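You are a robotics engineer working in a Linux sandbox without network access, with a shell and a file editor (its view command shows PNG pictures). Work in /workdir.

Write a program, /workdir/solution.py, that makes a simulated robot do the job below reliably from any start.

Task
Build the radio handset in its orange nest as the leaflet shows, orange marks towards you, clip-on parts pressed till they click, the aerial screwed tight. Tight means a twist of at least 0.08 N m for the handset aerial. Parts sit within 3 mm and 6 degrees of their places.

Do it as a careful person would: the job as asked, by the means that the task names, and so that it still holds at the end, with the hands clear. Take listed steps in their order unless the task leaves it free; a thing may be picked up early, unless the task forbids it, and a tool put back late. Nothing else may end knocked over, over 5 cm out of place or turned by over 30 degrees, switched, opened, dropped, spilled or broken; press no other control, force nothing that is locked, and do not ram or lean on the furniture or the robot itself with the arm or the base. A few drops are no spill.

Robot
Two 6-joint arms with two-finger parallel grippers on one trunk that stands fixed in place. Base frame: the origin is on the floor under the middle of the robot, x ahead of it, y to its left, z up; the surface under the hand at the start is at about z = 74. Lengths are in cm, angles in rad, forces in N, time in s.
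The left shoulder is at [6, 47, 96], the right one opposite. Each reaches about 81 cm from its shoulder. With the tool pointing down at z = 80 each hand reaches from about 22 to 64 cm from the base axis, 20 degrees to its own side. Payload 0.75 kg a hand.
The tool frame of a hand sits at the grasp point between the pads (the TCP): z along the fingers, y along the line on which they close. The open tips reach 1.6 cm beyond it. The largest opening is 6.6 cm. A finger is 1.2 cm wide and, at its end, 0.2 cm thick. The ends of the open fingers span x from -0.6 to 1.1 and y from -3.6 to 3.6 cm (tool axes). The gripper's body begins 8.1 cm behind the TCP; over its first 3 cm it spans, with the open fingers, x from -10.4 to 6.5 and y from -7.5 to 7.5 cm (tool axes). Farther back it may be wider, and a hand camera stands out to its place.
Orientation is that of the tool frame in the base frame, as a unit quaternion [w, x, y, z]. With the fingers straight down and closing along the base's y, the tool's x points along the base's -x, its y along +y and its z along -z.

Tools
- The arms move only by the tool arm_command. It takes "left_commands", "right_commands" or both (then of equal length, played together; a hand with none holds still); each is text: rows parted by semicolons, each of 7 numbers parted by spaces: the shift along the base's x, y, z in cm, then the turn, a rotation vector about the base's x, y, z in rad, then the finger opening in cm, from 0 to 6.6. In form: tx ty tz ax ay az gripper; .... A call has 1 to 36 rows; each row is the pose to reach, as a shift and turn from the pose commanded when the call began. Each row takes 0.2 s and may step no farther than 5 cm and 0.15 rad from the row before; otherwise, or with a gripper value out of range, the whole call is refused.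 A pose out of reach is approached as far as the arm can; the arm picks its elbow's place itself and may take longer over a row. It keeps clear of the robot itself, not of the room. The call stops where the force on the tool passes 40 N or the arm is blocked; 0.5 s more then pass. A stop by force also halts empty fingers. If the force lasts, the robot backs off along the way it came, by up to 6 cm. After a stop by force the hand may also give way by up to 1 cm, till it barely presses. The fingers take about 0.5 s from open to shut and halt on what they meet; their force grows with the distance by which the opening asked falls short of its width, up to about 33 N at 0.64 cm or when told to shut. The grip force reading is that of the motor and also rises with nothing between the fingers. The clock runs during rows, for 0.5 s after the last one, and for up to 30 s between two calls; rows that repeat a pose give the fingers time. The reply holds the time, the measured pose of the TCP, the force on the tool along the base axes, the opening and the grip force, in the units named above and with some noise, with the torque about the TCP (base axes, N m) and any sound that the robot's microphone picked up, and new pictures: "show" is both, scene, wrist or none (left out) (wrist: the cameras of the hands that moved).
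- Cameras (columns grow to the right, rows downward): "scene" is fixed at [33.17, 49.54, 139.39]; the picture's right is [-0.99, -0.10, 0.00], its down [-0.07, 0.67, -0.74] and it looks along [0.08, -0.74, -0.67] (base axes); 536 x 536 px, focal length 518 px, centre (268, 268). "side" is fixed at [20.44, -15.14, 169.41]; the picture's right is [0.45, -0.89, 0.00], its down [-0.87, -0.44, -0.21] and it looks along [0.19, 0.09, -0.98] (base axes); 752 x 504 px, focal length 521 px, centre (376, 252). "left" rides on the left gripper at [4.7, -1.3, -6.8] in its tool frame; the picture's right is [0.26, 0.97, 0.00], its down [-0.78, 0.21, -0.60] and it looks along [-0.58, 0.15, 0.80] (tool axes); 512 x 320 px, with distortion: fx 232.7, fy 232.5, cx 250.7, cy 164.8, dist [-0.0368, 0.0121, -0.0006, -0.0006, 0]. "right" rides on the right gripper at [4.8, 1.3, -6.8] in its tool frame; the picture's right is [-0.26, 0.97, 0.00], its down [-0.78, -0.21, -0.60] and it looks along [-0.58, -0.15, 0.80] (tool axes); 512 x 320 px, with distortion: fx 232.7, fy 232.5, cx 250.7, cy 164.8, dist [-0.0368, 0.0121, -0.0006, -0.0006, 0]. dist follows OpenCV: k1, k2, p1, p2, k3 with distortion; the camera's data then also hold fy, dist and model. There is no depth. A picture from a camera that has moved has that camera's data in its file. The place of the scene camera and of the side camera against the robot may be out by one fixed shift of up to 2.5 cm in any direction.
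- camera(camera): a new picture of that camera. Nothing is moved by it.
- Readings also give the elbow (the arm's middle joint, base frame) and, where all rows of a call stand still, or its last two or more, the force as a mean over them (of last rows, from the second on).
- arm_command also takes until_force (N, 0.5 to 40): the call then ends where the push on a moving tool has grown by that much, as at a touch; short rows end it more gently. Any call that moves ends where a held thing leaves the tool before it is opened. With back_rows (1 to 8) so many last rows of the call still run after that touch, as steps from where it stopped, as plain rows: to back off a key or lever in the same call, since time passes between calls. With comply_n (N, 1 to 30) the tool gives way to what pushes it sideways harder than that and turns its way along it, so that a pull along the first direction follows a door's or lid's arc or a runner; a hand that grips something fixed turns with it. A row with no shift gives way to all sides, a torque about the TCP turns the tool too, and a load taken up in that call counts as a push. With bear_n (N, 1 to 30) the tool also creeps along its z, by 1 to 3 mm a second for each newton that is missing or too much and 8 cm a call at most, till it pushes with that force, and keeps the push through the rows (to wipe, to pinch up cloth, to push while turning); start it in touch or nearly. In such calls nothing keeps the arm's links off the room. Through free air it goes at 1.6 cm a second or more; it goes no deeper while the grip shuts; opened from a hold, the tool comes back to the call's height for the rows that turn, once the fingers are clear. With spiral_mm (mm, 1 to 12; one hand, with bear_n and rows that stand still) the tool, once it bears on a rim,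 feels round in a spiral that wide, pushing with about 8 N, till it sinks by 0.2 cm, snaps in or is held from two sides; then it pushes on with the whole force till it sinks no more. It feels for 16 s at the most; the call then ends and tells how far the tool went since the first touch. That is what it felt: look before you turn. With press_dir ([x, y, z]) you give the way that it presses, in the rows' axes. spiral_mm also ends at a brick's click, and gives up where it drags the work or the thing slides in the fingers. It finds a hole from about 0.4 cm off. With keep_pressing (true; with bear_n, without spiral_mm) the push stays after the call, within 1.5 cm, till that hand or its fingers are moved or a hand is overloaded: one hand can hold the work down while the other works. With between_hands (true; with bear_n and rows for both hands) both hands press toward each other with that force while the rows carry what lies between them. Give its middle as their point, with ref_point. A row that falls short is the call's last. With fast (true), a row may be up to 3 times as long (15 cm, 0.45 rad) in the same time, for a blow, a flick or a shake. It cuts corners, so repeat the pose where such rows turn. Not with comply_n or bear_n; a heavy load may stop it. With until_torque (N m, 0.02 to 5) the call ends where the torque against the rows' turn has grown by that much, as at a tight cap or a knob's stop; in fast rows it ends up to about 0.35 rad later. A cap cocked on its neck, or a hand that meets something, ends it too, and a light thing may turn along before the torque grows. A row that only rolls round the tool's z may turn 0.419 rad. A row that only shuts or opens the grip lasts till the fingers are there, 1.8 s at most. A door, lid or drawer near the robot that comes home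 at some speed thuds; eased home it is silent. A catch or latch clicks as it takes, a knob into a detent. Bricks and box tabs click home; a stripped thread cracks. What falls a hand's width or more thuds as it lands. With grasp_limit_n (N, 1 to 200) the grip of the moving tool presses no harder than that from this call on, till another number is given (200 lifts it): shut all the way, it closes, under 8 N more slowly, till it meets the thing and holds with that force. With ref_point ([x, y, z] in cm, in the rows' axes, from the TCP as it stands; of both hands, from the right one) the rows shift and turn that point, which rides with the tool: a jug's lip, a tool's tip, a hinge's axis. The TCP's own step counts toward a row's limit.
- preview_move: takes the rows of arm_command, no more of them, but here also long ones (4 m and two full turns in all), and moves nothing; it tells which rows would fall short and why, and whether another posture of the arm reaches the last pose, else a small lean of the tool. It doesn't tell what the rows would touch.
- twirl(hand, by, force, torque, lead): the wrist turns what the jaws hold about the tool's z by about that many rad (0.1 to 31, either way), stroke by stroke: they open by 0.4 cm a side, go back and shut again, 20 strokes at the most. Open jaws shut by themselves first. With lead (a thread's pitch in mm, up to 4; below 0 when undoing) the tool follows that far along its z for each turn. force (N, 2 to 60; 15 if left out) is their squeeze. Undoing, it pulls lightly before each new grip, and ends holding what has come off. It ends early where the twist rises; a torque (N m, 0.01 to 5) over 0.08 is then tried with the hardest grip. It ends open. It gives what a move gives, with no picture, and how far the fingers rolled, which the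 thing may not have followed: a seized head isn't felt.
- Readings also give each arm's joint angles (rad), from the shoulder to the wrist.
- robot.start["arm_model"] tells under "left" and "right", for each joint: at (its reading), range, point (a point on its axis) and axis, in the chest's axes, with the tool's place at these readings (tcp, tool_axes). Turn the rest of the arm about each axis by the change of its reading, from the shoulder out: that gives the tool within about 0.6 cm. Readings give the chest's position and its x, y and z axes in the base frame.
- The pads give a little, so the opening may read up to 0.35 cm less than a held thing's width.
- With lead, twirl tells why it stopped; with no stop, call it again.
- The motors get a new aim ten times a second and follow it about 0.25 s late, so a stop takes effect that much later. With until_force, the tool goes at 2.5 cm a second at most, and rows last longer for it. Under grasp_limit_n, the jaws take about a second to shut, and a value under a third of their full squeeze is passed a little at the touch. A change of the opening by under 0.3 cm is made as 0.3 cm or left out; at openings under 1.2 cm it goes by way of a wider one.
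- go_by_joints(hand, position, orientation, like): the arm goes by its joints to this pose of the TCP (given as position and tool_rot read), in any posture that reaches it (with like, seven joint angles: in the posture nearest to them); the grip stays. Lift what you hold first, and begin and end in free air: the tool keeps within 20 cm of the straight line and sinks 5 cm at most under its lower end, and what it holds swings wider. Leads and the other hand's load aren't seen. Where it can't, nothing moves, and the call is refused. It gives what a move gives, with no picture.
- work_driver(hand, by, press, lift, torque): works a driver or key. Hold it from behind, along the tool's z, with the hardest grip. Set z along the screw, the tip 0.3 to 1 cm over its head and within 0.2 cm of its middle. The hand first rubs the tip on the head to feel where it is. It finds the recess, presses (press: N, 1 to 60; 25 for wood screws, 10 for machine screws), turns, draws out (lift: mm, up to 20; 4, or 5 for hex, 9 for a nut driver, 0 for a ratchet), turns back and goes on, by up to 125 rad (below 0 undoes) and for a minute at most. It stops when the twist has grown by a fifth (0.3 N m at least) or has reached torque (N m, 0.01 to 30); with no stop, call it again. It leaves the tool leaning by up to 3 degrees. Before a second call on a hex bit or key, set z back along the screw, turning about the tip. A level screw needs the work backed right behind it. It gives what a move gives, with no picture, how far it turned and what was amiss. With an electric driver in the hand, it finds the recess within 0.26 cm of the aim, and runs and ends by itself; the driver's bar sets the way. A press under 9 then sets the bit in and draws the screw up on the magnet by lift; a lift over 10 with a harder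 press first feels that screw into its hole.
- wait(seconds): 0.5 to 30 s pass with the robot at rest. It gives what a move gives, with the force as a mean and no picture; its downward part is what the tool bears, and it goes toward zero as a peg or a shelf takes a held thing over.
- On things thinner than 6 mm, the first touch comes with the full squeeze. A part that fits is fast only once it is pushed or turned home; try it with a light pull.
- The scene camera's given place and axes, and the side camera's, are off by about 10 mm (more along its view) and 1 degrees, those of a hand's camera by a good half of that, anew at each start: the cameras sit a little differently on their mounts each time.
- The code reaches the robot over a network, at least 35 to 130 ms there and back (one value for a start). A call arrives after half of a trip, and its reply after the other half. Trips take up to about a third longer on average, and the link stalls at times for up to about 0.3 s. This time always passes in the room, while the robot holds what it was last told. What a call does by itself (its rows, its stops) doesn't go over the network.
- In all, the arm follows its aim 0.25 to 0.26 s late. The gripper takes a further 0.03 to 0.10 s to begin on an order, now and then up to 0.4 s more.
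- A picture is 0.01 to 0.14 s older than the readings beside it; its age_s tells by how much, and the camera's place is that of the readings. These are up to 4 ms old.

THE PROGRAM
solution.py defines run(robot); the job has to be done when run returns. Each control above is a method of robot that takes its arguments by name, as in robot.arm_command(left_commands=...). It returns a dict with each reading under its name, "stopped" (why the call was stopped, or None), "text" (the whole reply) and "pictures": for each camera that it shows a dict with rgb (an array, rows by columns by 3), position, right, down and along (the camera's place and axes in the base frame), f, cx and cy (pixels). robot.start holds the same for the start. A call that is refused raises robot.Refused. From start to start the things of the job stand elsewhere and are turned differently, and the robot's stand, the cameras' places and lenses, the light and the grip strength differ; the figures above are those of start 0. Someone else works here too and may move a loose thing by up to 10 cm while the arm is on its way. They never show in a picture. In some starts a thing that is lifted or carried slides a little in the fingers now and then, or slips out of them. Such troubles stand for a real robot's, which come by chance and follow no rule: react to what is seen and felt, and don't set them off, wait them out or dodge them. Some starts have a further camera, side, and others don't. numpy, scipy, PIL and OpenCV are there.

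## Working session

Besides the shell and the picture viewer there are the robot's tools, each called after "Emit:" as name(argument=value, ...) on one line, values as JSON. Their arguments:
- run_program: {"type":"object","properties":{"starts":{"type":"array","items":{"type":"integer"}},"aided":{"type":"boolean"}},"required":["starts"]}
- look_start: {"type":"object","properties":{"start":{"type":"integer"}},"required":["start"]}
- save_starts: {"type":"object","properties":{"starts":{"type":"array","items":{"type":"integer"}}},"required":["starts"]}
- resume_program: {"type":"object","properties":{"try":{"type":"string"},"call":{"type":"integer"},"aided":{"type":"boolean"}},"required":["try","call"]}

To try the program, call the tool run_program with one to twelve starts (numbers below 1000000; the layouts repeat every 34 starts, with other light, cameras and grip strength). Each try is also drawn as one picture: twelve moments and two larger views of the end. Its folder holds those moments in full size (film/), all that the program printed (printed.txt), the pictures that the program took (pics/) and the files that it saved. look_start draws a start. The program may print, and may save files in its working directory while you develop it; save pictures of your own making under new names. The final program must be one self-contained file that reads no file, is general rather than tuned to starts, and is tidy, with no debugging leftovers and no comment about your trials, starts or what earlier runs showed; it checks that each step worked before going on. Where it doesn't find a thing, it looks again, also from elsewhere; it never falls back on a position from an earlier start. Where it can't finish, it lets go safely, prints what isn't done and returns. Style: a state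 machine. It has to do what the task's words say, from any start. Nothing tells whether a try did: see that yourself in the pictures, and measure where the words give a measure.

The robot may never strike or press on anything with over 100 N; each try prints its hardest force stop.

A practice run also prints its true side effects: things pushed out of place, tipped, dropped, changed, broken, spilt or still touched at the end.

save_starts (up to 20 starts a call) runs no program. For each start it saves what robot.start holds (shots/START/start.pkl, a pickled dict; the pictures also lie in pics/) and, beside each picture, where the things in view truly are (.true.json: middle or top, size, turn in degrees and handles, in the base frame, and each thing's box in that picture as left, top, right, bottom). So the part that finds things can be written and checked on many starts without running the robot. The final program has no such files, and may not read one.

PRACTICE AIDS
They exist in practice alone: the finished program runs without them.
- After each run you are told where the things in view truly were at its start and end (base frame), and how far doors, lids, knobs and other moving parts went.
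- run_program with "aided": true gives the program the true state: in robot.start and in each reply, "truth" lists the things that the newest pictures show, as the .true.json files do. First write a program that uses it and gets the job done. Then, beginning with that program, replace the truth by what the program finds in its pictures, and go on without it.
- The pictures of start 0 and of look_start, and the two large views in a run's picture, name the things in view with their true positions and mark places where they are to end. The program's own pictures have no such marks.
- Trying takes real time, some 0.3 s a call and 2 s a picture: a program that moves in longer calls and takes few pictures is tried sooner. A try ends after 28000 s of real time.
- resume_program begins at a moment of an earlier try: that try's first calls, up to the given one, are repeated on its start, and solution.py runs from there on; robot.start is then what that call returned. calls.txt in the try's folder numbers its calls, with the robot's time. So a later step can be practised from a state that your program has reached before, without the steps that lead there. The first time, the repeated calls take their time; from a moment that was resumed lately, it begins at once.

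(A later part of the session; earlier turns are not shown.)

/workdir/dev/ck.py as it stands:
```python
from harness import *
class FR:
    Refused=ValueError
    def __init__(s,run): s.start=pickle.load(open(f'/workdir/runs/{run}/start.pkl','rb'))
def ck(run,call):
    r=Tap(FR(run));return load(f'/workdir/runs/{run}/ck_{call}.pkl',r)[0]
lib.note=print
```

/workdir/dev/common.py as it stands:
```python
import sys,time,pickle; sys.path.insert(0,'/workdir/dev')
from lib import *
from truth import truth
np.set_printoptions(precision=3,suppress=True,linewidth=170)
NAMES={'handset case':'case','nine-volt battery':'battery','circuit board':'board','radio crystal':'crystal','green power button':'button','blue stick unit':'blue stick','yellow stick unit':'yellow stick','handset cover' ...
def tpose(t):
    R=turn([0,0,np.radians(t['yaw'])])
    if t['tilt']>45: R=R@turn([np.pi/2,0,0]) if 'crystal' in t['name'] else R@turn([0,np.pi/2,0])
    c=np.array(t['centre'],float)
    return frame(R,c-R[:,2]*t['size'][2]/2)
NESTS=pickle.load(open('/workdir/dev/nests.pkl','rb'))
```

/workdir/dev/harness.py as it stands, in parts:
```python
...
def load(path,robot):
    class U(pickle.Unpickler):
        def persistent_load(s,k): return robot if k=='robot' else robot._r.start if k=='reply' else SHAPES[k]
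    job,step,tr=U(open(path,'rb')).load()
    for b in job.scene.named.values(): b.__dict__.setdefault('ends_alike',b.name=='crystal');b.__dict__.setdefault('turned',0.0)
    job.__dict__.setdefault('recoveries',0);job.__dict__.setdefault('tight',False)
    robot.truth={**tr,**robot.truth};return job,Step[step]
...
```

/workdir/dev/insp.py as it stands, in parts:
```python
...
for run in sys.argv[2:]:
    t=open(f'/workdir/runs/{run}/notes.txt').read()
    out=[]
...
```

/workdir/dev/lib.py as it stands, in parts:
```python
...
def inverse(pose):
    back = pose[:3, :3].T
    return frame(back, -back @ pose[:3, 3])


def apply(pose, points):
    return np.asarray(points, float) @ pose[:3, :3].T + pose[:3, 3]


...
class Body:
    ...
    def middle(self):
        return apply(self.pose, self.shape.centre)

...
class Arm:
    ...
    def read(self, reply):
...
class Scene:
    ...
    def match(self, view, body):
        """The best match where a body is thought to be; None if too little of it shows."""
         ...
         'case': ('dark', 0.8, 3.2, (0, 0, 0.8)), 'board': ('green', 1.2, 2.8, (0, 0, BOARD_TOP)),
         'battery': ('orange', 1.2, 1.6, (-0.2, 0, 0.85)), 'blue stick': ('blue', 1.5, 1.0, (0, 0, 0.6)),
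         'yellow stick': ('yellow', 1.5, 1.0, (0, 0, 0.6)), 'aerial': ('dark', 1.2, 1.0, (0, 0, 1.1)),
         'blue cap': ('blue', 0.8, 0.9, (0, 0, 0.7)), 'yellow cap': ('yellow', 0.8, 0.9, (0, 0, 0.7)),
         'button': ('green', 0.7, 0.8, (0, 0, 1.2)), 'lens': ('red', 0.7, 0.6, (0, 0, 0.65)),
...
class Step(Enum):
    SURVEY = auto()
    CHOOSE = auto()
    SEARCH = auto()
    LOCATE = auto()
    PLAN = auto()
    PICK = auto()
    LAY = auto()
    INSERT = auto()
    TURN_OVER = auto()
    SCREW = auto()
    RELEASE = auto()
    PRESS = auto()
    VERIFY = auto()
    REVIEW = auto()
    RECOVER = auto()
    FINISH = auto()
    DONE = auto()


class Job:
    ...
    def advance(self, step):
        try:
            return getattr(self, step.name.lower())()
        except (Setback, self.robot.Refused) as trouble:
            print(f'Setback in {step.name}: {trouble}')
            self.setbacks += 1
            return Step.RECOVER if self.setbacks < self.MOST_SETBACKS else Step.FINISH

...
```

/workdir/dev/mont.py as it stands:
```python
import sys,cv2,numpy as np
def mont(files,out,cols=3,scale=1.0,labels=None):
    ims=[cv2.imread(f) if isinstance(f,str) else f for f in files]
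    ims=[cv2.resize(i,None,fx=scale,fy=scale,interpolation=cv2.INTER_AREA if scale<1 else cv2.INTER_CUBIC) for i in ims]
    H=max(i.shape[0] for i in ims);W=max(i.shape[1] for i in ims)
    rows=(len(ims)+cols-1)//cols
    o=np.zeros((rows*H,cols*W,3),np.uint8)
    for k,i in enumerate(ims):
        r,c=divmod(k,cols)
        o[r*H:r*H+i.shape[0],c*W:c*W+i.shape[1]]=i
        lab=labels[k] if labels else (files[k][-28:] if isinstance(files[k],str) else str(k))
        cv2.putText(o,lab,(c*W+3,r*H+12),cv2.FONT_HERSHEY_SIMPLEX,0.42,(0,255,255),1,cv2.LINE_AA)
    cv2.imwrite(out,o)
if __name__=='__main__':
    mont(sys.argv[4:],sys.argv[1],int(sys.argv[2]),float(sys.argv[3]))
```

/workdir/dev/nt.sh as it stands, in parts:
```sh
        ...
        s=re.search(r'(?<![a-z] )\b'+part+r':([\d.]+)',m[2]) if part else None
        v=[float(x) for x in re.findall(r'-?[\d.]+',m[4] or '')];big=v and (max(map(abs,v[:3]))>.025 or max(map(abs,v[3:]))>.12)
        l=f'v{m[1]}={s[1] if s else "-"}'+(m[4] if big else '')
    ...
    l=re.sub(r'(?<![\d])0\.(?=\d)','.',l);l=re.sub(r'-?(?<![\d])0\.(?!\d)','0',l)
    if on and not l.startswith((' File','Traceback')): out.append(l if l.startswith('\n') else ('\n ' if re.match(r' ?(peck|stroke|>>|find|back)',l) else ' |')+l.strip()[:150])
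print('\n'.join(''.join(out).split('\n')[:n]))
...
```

```bash
cd /workdir; cat > dev/sm.py <<'P'
# sm.py RUN... : one short line per part
import sys,re,glob
for a in sys.argv[1:]:
  for d in sorted(glob.glob(f'/workdir/runs/{a}*')):
    t=open(d+'/notes.txt').read();S={};order=[];cur=None;flags=[]
    for l in t.split('\n'):
        m=re.match(r'== (\w+) (.*?) ?call (\d+) t (\d+) cpu (\d+)',l)
        if m:
            st,cur,c,T,cpu=m.groups();s=S.setdefault(cur,dict(p=0,k=0,x=''))
            if st=='PICK': s['p']+=1
            if st in('TURN_OVER','PRESS','SEARCH'): s['x']+=st[0]
        elif l.startswith('   peck'): s['k']+=1
        elif l.startswith('   stroke'): s['s']=l.split()[2]
        elif l.startswith('   truth'):
            v=[float(x) for x in re.findall(r'-?[\d.]+',l)]
            if cur=='case': o=v
            exp={'case':(0,0,75.4),'battery':(0,0,75.8),'board':(0,0,76.6),'crystal':(1.1,0,77.7),'button':(-1.3,-1.1,78.3),'blue stick':(0,4.2,78.6),'yellow stick':(0,-4.2,78.6),'cover':(0,0,77.8),'aerial':(1.5,0,83.5),'lens':(-1.4,1.3,79.7),'blue cap':(0,4.2,80.3),'yellow cap':(0,-4.2,80.3)}[cur]
            try: e=[v[0]-o[0]-exp[0],v[1]-o[1]-exp[1],v[2]-exp[2]]
            except NameError: e=[0,0,v[2]-exp[2]]
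            if max(map(abs,e[:2]))>.21 or abs(e[2])>.11 or v[4]>2 or cur in('case','battery','board','cover') and abs(v[3]+90)>3: s['x']+=' !!%s yaw %g tilt %g'%([round(x,1) for x in e],v[3],v[4])
        elif l.startswith('>>') and 'fitted.' not in l or 'STOP' in l and 'torque grew' not in l or 'Traceback' in l or 'REFUSED' in l: flags.append('c%s %s'%(c,re.sub(r'\s+',' ',l).replace('>> ','').replace('Setback in ','')[:75]))
    print(d.split('/')[-1],'t',T,'cpu',cpu,' '.join('%s:%d/%d%s%s'%(''.join(x[:2] for x in n.split()),s['p'],s['k'],s['x'],'@'+s['s'] if 's' in s else '') for n,s in S.items() if n))
    for f in flags[:12]: print('    ',f)
P
python3 dev/sm.py 038_start57 038_start13 038_start37; grep -B12 -A8 'STOP stopped in row 1 ' runs/038_start57/notes.txt | cut -c1-200 | head -40; grep -B8 -A16 'is not where' runs/038_start13/notes.txt | cut -c1-200
```

```text
038_start57 t 1090 cpu 378 ca:1/1 ba:2/2 yest:1/1 bo:1/2 cr:1/1 bu:1/1 blst:2/8 co:3/1 ae:2/1@19.9 le:1/2 blca:1/1 yeca:1/1
     c169  STOP stopped in row 1 (right hand): the force on the tool passed its limit
     c169 PICK: the right arm was stopped: stopped in row 1 (right hand): the force o
     c332 The handset is built.
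038_start13 t 1066 cpu 381 ca:1/1 ba:1/1 bo:1/4 cr:4/2T bu:2/1 blst:3/1P yest:1/1 co:1/1 ae:1/1@20.0 le:1/2 blca:1/1 yeca:1/1
     c148 PICK: the blue stick is not where it was
     c308 The handset is built.
038_start37 t 1107 cpu 392 ca:1/2 co:2/1 ba:1/1 !![0.0, 0.3, 0.0] yaw 90 tilt 0 bo:1/2 cr:7/2T le:1/1 bu:1/1 blst:2/2 yest:1/1 ae:2/1@20.2 blca:1/1 yeca:1/1
     c113 PICK: the crystal is not where it was
     c117 PICK: the crystal is not where it was
     c120 PICK: the crystal is not where it was
     c123 PICK: the crystal is not where it was
     c325 The handset is built.
== RELEASE yellow stick call 166 t 599 cpu 253
   [v169]
   see cover:0.93 nest:0.90 board:0.87 yellow stick:0.84 blue stick:0.81 blue cap:0.97 aerial:0.79 crystal:0.89 case:0.57 | [-0.   -0.    0.    0.01 -0.02  0.  ]
   seated off [-0.   -0.    0.    0.01 -0.01  0.  ]
== VERIFY yellow stick call 169 t 603 cpu 255
>> The yellow stick is fitted.
   truth [51.6, -2.2, 78.6] 180.0 0
== PLAN cover call 169 t 603 cpu 256
   plan cover [('right', 16.1, 45), ('left', 1.7, 22)]
== PICK cover call 169 t 603 cpu 266
   [v171]
   see cover:0.94 nest:0.86 blue cap:0.96 blue stick:0.76 board:0.71 case:0.71 | [ 0. -0. -0. -0. -0.  0.]
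   STOP stopped in row 1 (right hand): the force on the tool passed its limit at 40 N (the reading
>> Setback in PICK: the right arm was stopped: stopped in row 1 (right hand): the force on the tool passed its limit at 40 N (the readings are from after the stop); the commanded pose is now the measu
== RECOVER cover call 175 t 637 cpu 269
== PLAN cover call 176 t 638 cpu 269
   plan cover [('right', 16.0, 45), ('left', 1.7, 22)]
== PICK cover call 176 t 638 cpu 279
   [v177]
   see cover:0.91 nest:0.80 blue stick:0.80 blue cap:0.98 board:0.63 case:0.78 yellow cap:0.89 | [-0.  0. -0. -0. -0. -0.]
   miss [ 0.13 -0.06 -0.01]
   [v148]
   see blue stick:0.74 nest:0.65 case:0.83 aerial:0.53 | [ 0.   -0.    0.   -0.   -0.    0.01]
   inspect blue stick 0.74 0.75 0.71 [ 0.01  0.   -0.    0.02 -0.1   0.05]
== PLAN blue stick call 148 t 555 cpu 253
   plan blue stick [('right', 1.4, 7), ('right', 4.7, 45)]
== PICK blue stick call 148 t 555 cpu 262
   [v149]
   see nest:0.88 cover:0.91 board:0.74 blue stick:0.32 yellow stick:0.79 case:0.54 | [-0. -0. -0.  0.  0. -0.]
>> Setback in PICK: the blue stick is not where it was
== RECOVER blue stick call 149 t 570 cpu 264
== LOCATE blue stick call 150 t 574 cpu 264
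   [v151]
   see nest:0.76 case:0.66 board:0.69 blue stick:0.74 | [-0.   -0.    0.   -0.01  0.01 -0.02]
   inspect blue stick 0.74 0.73 0.58 [-0.01  0.   -0.   -0.01 -0.03 -0.02]
== PLAN blue stick call 151 t 577 cpu 267
   plan blue stick [('right', 1.4, 7), ('right', 4.7, 45)]
== PICK blue stick call 151 t 577 cpu 276
   [v152]
   see nest:0.87 board:0.76 cover:0.87 blue stick:0.71 yellow stick:0.82 case:0.48 | [-0.   -0.   -0.    0.    0.01 -0.02]
   miss [-0.11 -0.   -0.03]
   width 2.48 of 2.6 miss [-0.08 -0.07 -0.07] 30.9
   [v156]
   see nest:0.86 blue stick:0.74 case:0.59 board:0.86 cover:0.74 | [ 0.01 -0.01 -0.01 -0.08  0.   -0.04]
== LAY blue stick call 156 t 599 cpu 280
   [v157]
```

```bash
cd /workdir; python3 - <<'P'
import re
t=open('runs/038_start57/replies.txt').read().split('# ')
for b in t:
    if re.match(r'17[1-6] ',b): print(b.split('\n')[0][:80],'|',' '.join(l.replace('right_','') for l in b.split('\n') if l.startswith(('right_pos','right_wrist','right_joint','t:','right_width','stopped'))))
P
cd dev; export OPENBLAS_NUM_THREADS=1; python3 show.py 038_start13 149 152; cp ../tmp/a.png ../tmp/b.png;  python3 show.py 038_start37 114 127; python3 -c "
import cv2,numpy as np
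cv2.imwrite('/workdir/tmp/a.png',np.vstack([cv2.imread('/workdir/tmp/b.png'),cv2.imread('/workdir/tmp/a.png')]))"
```

```text
171 arm_command {'show': 'wrist'}  | t: 627.0 position: [61.23, -3.42, 83.63] wrist_force: [-4.4, -3.3, 19.8] width: 1.78 joint angles: [0.623, 0.969, 0.0, 0.965, 0.379, 0.435, 2.656]
172 arm_command {}  | t: 631.5 position: [63.95, -1.75, 83.85] wrist_force: [-4.6, -3.5, 22.4] width: 1.78 joint angles: [0.623, 1.105, 0.0, 0.71, 0.307, 0.494, 2.738]
173 arm_command {}  | t: 634.8 position: [64.46, -1.58, 83.58] wrist_force: [-7.2, -7.1, 28.8] width: 1.78 joint angles: [0.623, 1.141, 0.0, 0.649, 0.281, 0.511, 2.752]
174 arm_command {}  | t: 635.6 position: [64.41, -1.51, 83.54] wrist_force: [18.1, 10.9, 28.0] width: 1.78 joint angles: [0.623, 1.14, 0.0, 0.653, 0.293, 0.506, 2.752]
175 arm_command {}  | t: 636.7 position: [64.47, -1.56, 83.47] wrist_force: [6.5, 4.5, -0.8] width: 1.78 joint angles: [0.625, 1.145, 0.0, 0.648, 0.283, 0.51, 2.754] stopped in row 1 (right hand): the force on the tool passed its limit at 40 N (the readings are from after the stop); the commanded pose is now the measured one
176 go_by_joints {'hand': 'right', 'position': [64.94210378144763, -1.2393797162 | t: 637.6 position: [64.49, -1.52, 83.51] wrist_force: [0.0, -0.9, -1.1] width: 1.78 joint angles: [0.625, 1.145, 0.0, 0.646, 0.286, 0.508, 2.752]
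```

View /workdir/tmp/a.png

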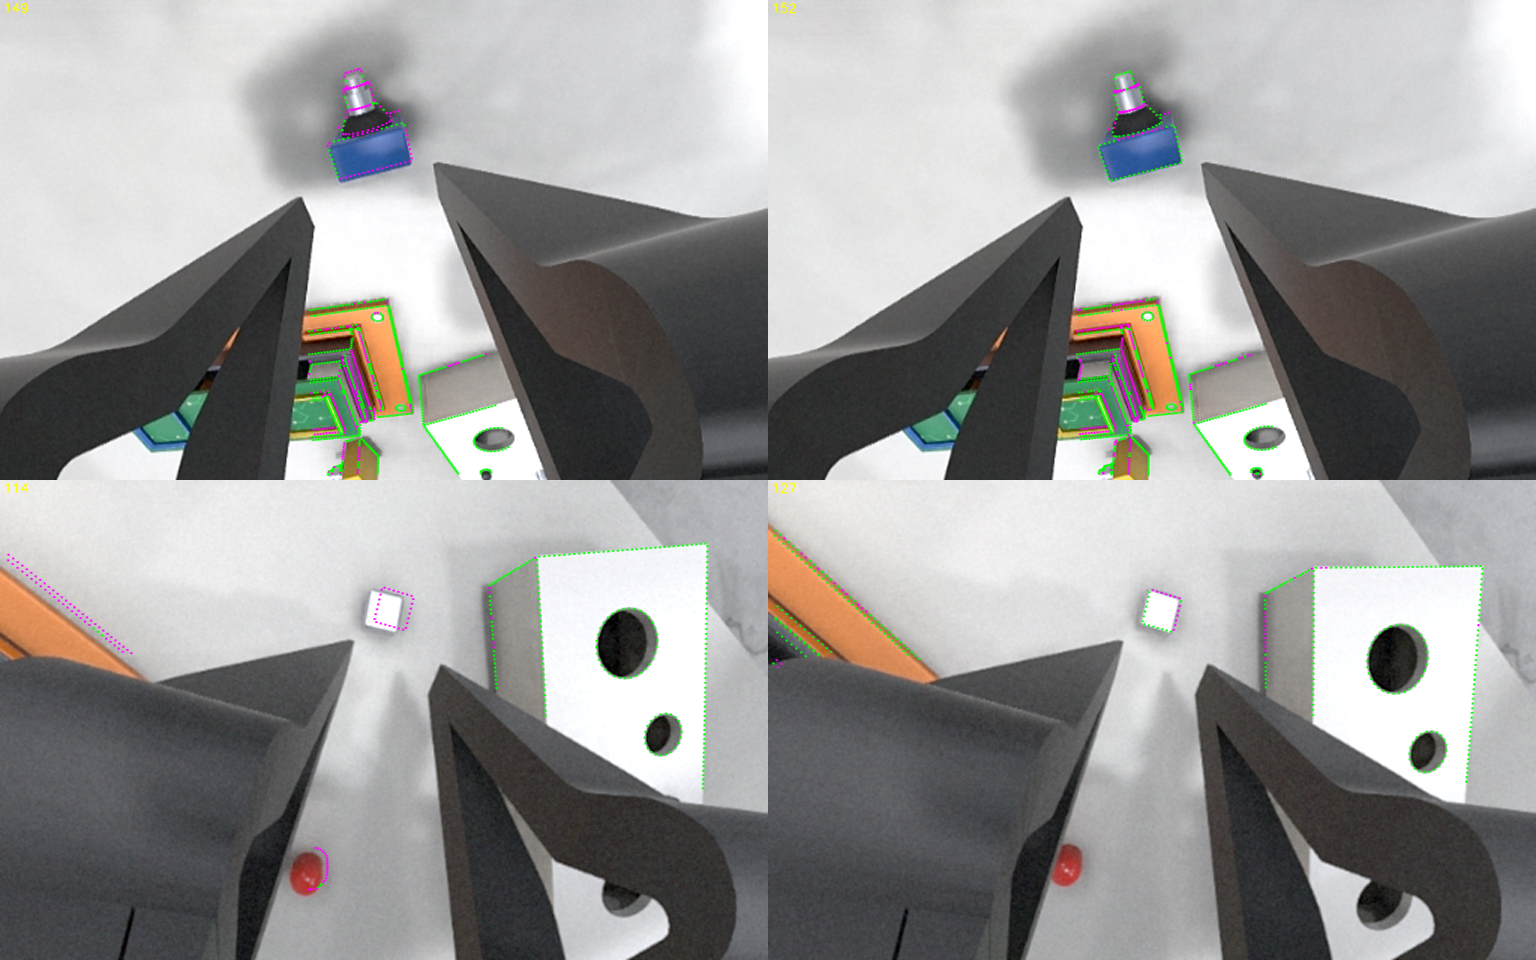

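```bash
cd /workdir; cat > dev/rp.py <<'P'
import re,sys
t=open(f'/workdir/runs/{sys.argv[1]}/replies.txt').read().split('# ');side=sys.argv[2];a,b=map(int,sys.argv[3:5])
for k in t:
    m=re.match(r'(\d+) ',k)
    if m and a<=int(m[1])<=b: print(m[1],' '.join(re.sub(r'^\w+_|wrist_|joint ','',l)[:70] for l in k.split('\n') if l.startswith((side+'_pos',side+'_wrist',side+'_joint a','t:',side+'_width','stopped','heard'))))
P
python3 dev/rp.py 038_start57 right 177 181; ls runs/038_start57/film | head -14; cd dev; export OPENBLAS_NUM_THREADS=1; python3 - <<'P'
from ck import *
for c in (169,176):
    j=ck('038_start57',c);t=j.robot.truth;print(c,t['aerial']['centre'],t['aerial']['tilt'],j.scene.named['aerial'].middle.round(1),t['cover']['centre'])
for k in (171,177):
    d=pickle.load(open(f'/workdir/runs/038_start57/v{k}.pkl','rb'));T=d['cam']@inverse(d['mount']);print(T[:3,3].round(1),T[:3,0].round(2),T[:3,2].round(2))
    for n,p in (('aerial top',(49.2,-13.7,83)),('yellow shaft',(51.6,-2.2,79.9)),('button',(50.3,1,79.5))): print('  ',n,apply(inverse(T),np.array(p)).round(1))
P
```

```text
177 t: 650.1 position: [60.78, -3.9, 80.77] force: [-3.6, -1.3, 3.6] width: 1.78 angles: [0.623, 1.007, 0.0, 0.97, 0.37, 0.433, 2.655]
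178 t: 653.3 position: [62.4, -2.49, 78.67] force: [-15.7, -12.1, 4.2] width: 1.78 angles: [0.627, 1.154, 0.0, 0.747, 0.307, 0.504, 2.726]
179 t: 654.5 position: [62.88, -2.1, 78.23] force: [-16.2, -12.6, 4.1] width: 1.78 angles: [0.628, 1.199, 0.0, 0.667, 0.281, 0.534, 2.756]
180 t: 655.5 position: [62.87, -2.08, 78.24] force: [-9.6, -7.9, 3.3] width: 0.41 angles: [0.63, 1.199, 0.0, 0.667, 0.276, 0.534, 2.763]
181 t: 656.8 position: [62.8, -2.1, 79.47] force: [20.0, 12.9, -6.7] width: 0.41 angles: [0.632, 1.171, 0.0, 0.679, 0.262, 0.552, 2.78]
00_0s.png
01_35s.png
02_70s.png
03_158s.png
04_210s.png
05_265s.png
06_353s.png
07_457s.png
08_569s.png
09_749s.png
10_923s.png
11_1097s.png
169 [49.2, -13.7, 78.5] 0 [ 49.2 -13.3  78.6] [62.0, -1.1, 76.0]
176 [49.2, -13.7, 78.5] 0 [ 49.3 -13.3  78.6] [62.0, -1.1, 76.0]
[61.1 -2.9 83.9] [0.45 0.5  0.74] [ 0.49  0.55 -0.68]
   aerial top [-11.5  -1.6 -11.2]
   yellow shaft [-6.9 -7.5 -1.6]
   button [ -6.2 -10.6  -0.2]
[60.7 -3.4 81.1] [0.47 0.53 0.71] [ 0.47  0.53 -0.71]
   aerial top [ -9.5  -1.7 -12.2]
   yellow shaft [-4.5 -7.6 -2.8]
   button [ -3.7 -10.7  -1.5]
```

```bash
cd /workdir; ls; wc -l src/*.py; cat build.sh; cat solution.py; cat dev/harness.py
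```

```text
build.sh
dev
pics
runs
shots
solution.py
src
start0
tmp
    16 src/00_head.py
   223 src/10_geom.py
   228 src/20_parts.py
   261 src/30_vision.py
    69 src/35_hand.py
   154 src/40_arm.py
   101 src/45_belief.py
   208 src/50_plan.py
   179 src/55_motion.py
   124 src/60_scene.py
   181 src/65_find.py
   171 src/68_look.py
   370 src/70_work.py
    73 src/75_order.py
   182 src/80_build.py
  2540 total
#!/bin/bash
# usage: build.sh [extra file]  -> solution.py ; always writes dev/lib.py
cd /workdir
python3 - "$@" <<'P'
import glob,sys
txt='\n\n\n'.join(open(f).read().strip('\n') for f in sorted(glob.glob('src/*.py')))+'\n'
open('dev/lib.py','w').write(txt)
if len(sys.argv)>1:
    if sys.argv[1]!='final': txt+='\n\n'+'\n\n'.join(open(f).read() for f in sys.argv[1:])
    open('solution.py','w').write(txt)
P
import sys; sys.path.insert(0,'/workdir/dev')
from harness import *
def run(robot): play(robot)
import sys,os; sys.path.insert(0,'/workdir/dev')
from common import *
import lib,traceback,builtins
def _note(*w):
    with open('notes.txt','a') as f: print(*w,file=f)
lib.note=note=_note
lib.print=lambda *w:(_note('>>',*w),builtins.print(*w) if 'fitted.' not in w[0] else None)
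class Tap:
    def __init__(s,robot,n=0,start=None): s._r=robot;s.n=n;s.start=start or robot.start;s.Refused=robot.Refused;s.truth={};s.t=0;s.grab(robot.start)
    def grab(s,r):
        s.t=r.get('t',s.t)
        for t in r.get('truth') or []:
            if t['name'] in NAMES: s.truth[NAMES[t['name']]]=t
    def __getattr__(s,k):
        f=getattr(s._r,k)
        def g(**a):
            try: r=f(**a)
            except s.Refused as e: s.n+=1;note('   REFUSED',e);raise
            s.n+=1;s.grab(r)
            with open('replies.txt','a') as f_: print('#',s.n,k,{x:y for x,y in a.items() if 'commands' not in x},'\n'+'\n'.join(l for l in r['text'].split('\n') if not l.startswith(('chest','truth')))[:1500],file=f_)
            if r.get('stopped'): note('   STOP',r['stopped'][:90])
            if r.get('heard'): note('   HEARD',r['heard'])
            return r
        return g
SHAPES={'nest':nest_shape(),**{p.name:p.shape for p in kit()}}
def save(job,step,tag):
    ids={id(b.shape):b.name for b in job.scene.named.values()};ids[id(job.robot)]='robot';ids.update({id(h.arm.reply):'reply' for h in job.worker.hands.values()})
    class P(pickle.Pickler):
        def persistent_id(s,o): return ids.get(id(o))
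    with open(f'ck_{tag}.pkl','wb') as f: P(f).dump((job,step.name,job.robot.truth))
def load(path,robot):
    class U(pickle.Unpickler):
        def persistent_load(s,k): return robot if k=='robot' else robot._r.start if k=='reply' else SHAPES[k]
    job,step,tr=U(open(path,'rb')).load()
    for b in job.scene.named.values(): b.__dict__.setdefault('ends_alike',b.name=='crystal');b.__dict__.setdefault('turned',0.0)
    job.__dict__.setdefault('recoveries',0);job.__dict__.setdefault('tight',False)
    robot.truth={**tr,**robot.truth};return job,Step[step]
TAP=[None]
_take=Scene.take_in
def take_in(self,view,only=None):
    pri={b.name:view.sees(b) for b in self.others(view,None)}
    m=_take(self,view,only)
    if TAP[0]:
        pickle.dump(dict(joints=view.joints,side=view.hand.side,mount=view.hand.calibration.mount,width=view.width,cam=view.pose,prior=pri,post={b.name:view.sees(b) for b in self.others(view,None)},merits={b.name:x for b,x in m.items()},held=view.hand.load and view.hand.load.name,meta=view.meta),open('v%03d.pkl'%view.call,'wb'))
        note('   [v%03d]'%view.call)
    return m
Scene.take_in=take_in
_init=HandView.__init__
def init(self,picture,hand,width): _init(self,picture,hand,width);self.meta={k:v for k,v in picture.items() if k!='rgb'};self.call=TAP[0].n if TAP[0] else 0
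HandView.__init__=init
def versus(job):
    out=[]
    for p in job.scene.parts:
        t=job.robot.truth.get(p.name)
        if t and p.known: out.append('%s %s'%(p.name,(p.middle-t['centre']).round(1)))
        else: out.append(p.name+' ?')
    note('   vs truth',' '.join(out))
def play(robot,run=None,call=0,until=None,step=None):
    if run:
        src=f'/workdir/runs/{run}';robot=Tap(robot,call,pickle.load(open(src+'/start.pkl','rb')));job,at=load(f'{src}/ck_{call}.pkl',robot)
    else:
        robot=Tap(robot);job,at=Job(robot),Step.SURVEY
    step=Step[step] if step else at
    pickle.dump(robot.start,open('start.pkl','wb'));TAP[0]=robot
    while step is not Step.DONE:
        if step.name!='CHOOSE': note('==',step.name,job.part.name if job.part else '','call',robot.n,'t',round(robot.t),'cpu',round(time.process_time()))
        if step.name not in('PLAN','VERIFY'): save(job,step,robot.n)
        if until and until(job,step): break
        before=step
        try: step=job.advance(step)
        except Exception: note(traceback.format_exc());builtins.print('CRASH',traceback.format_exc()[-200:]);return
        if before.name=='SURVEY': versus(job)
        if before.name=='VERIFY' and (t:=robot.truth.get(job.part.name)): note('   truth',t['centre'],t['yaw'],t['tilt'])
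```

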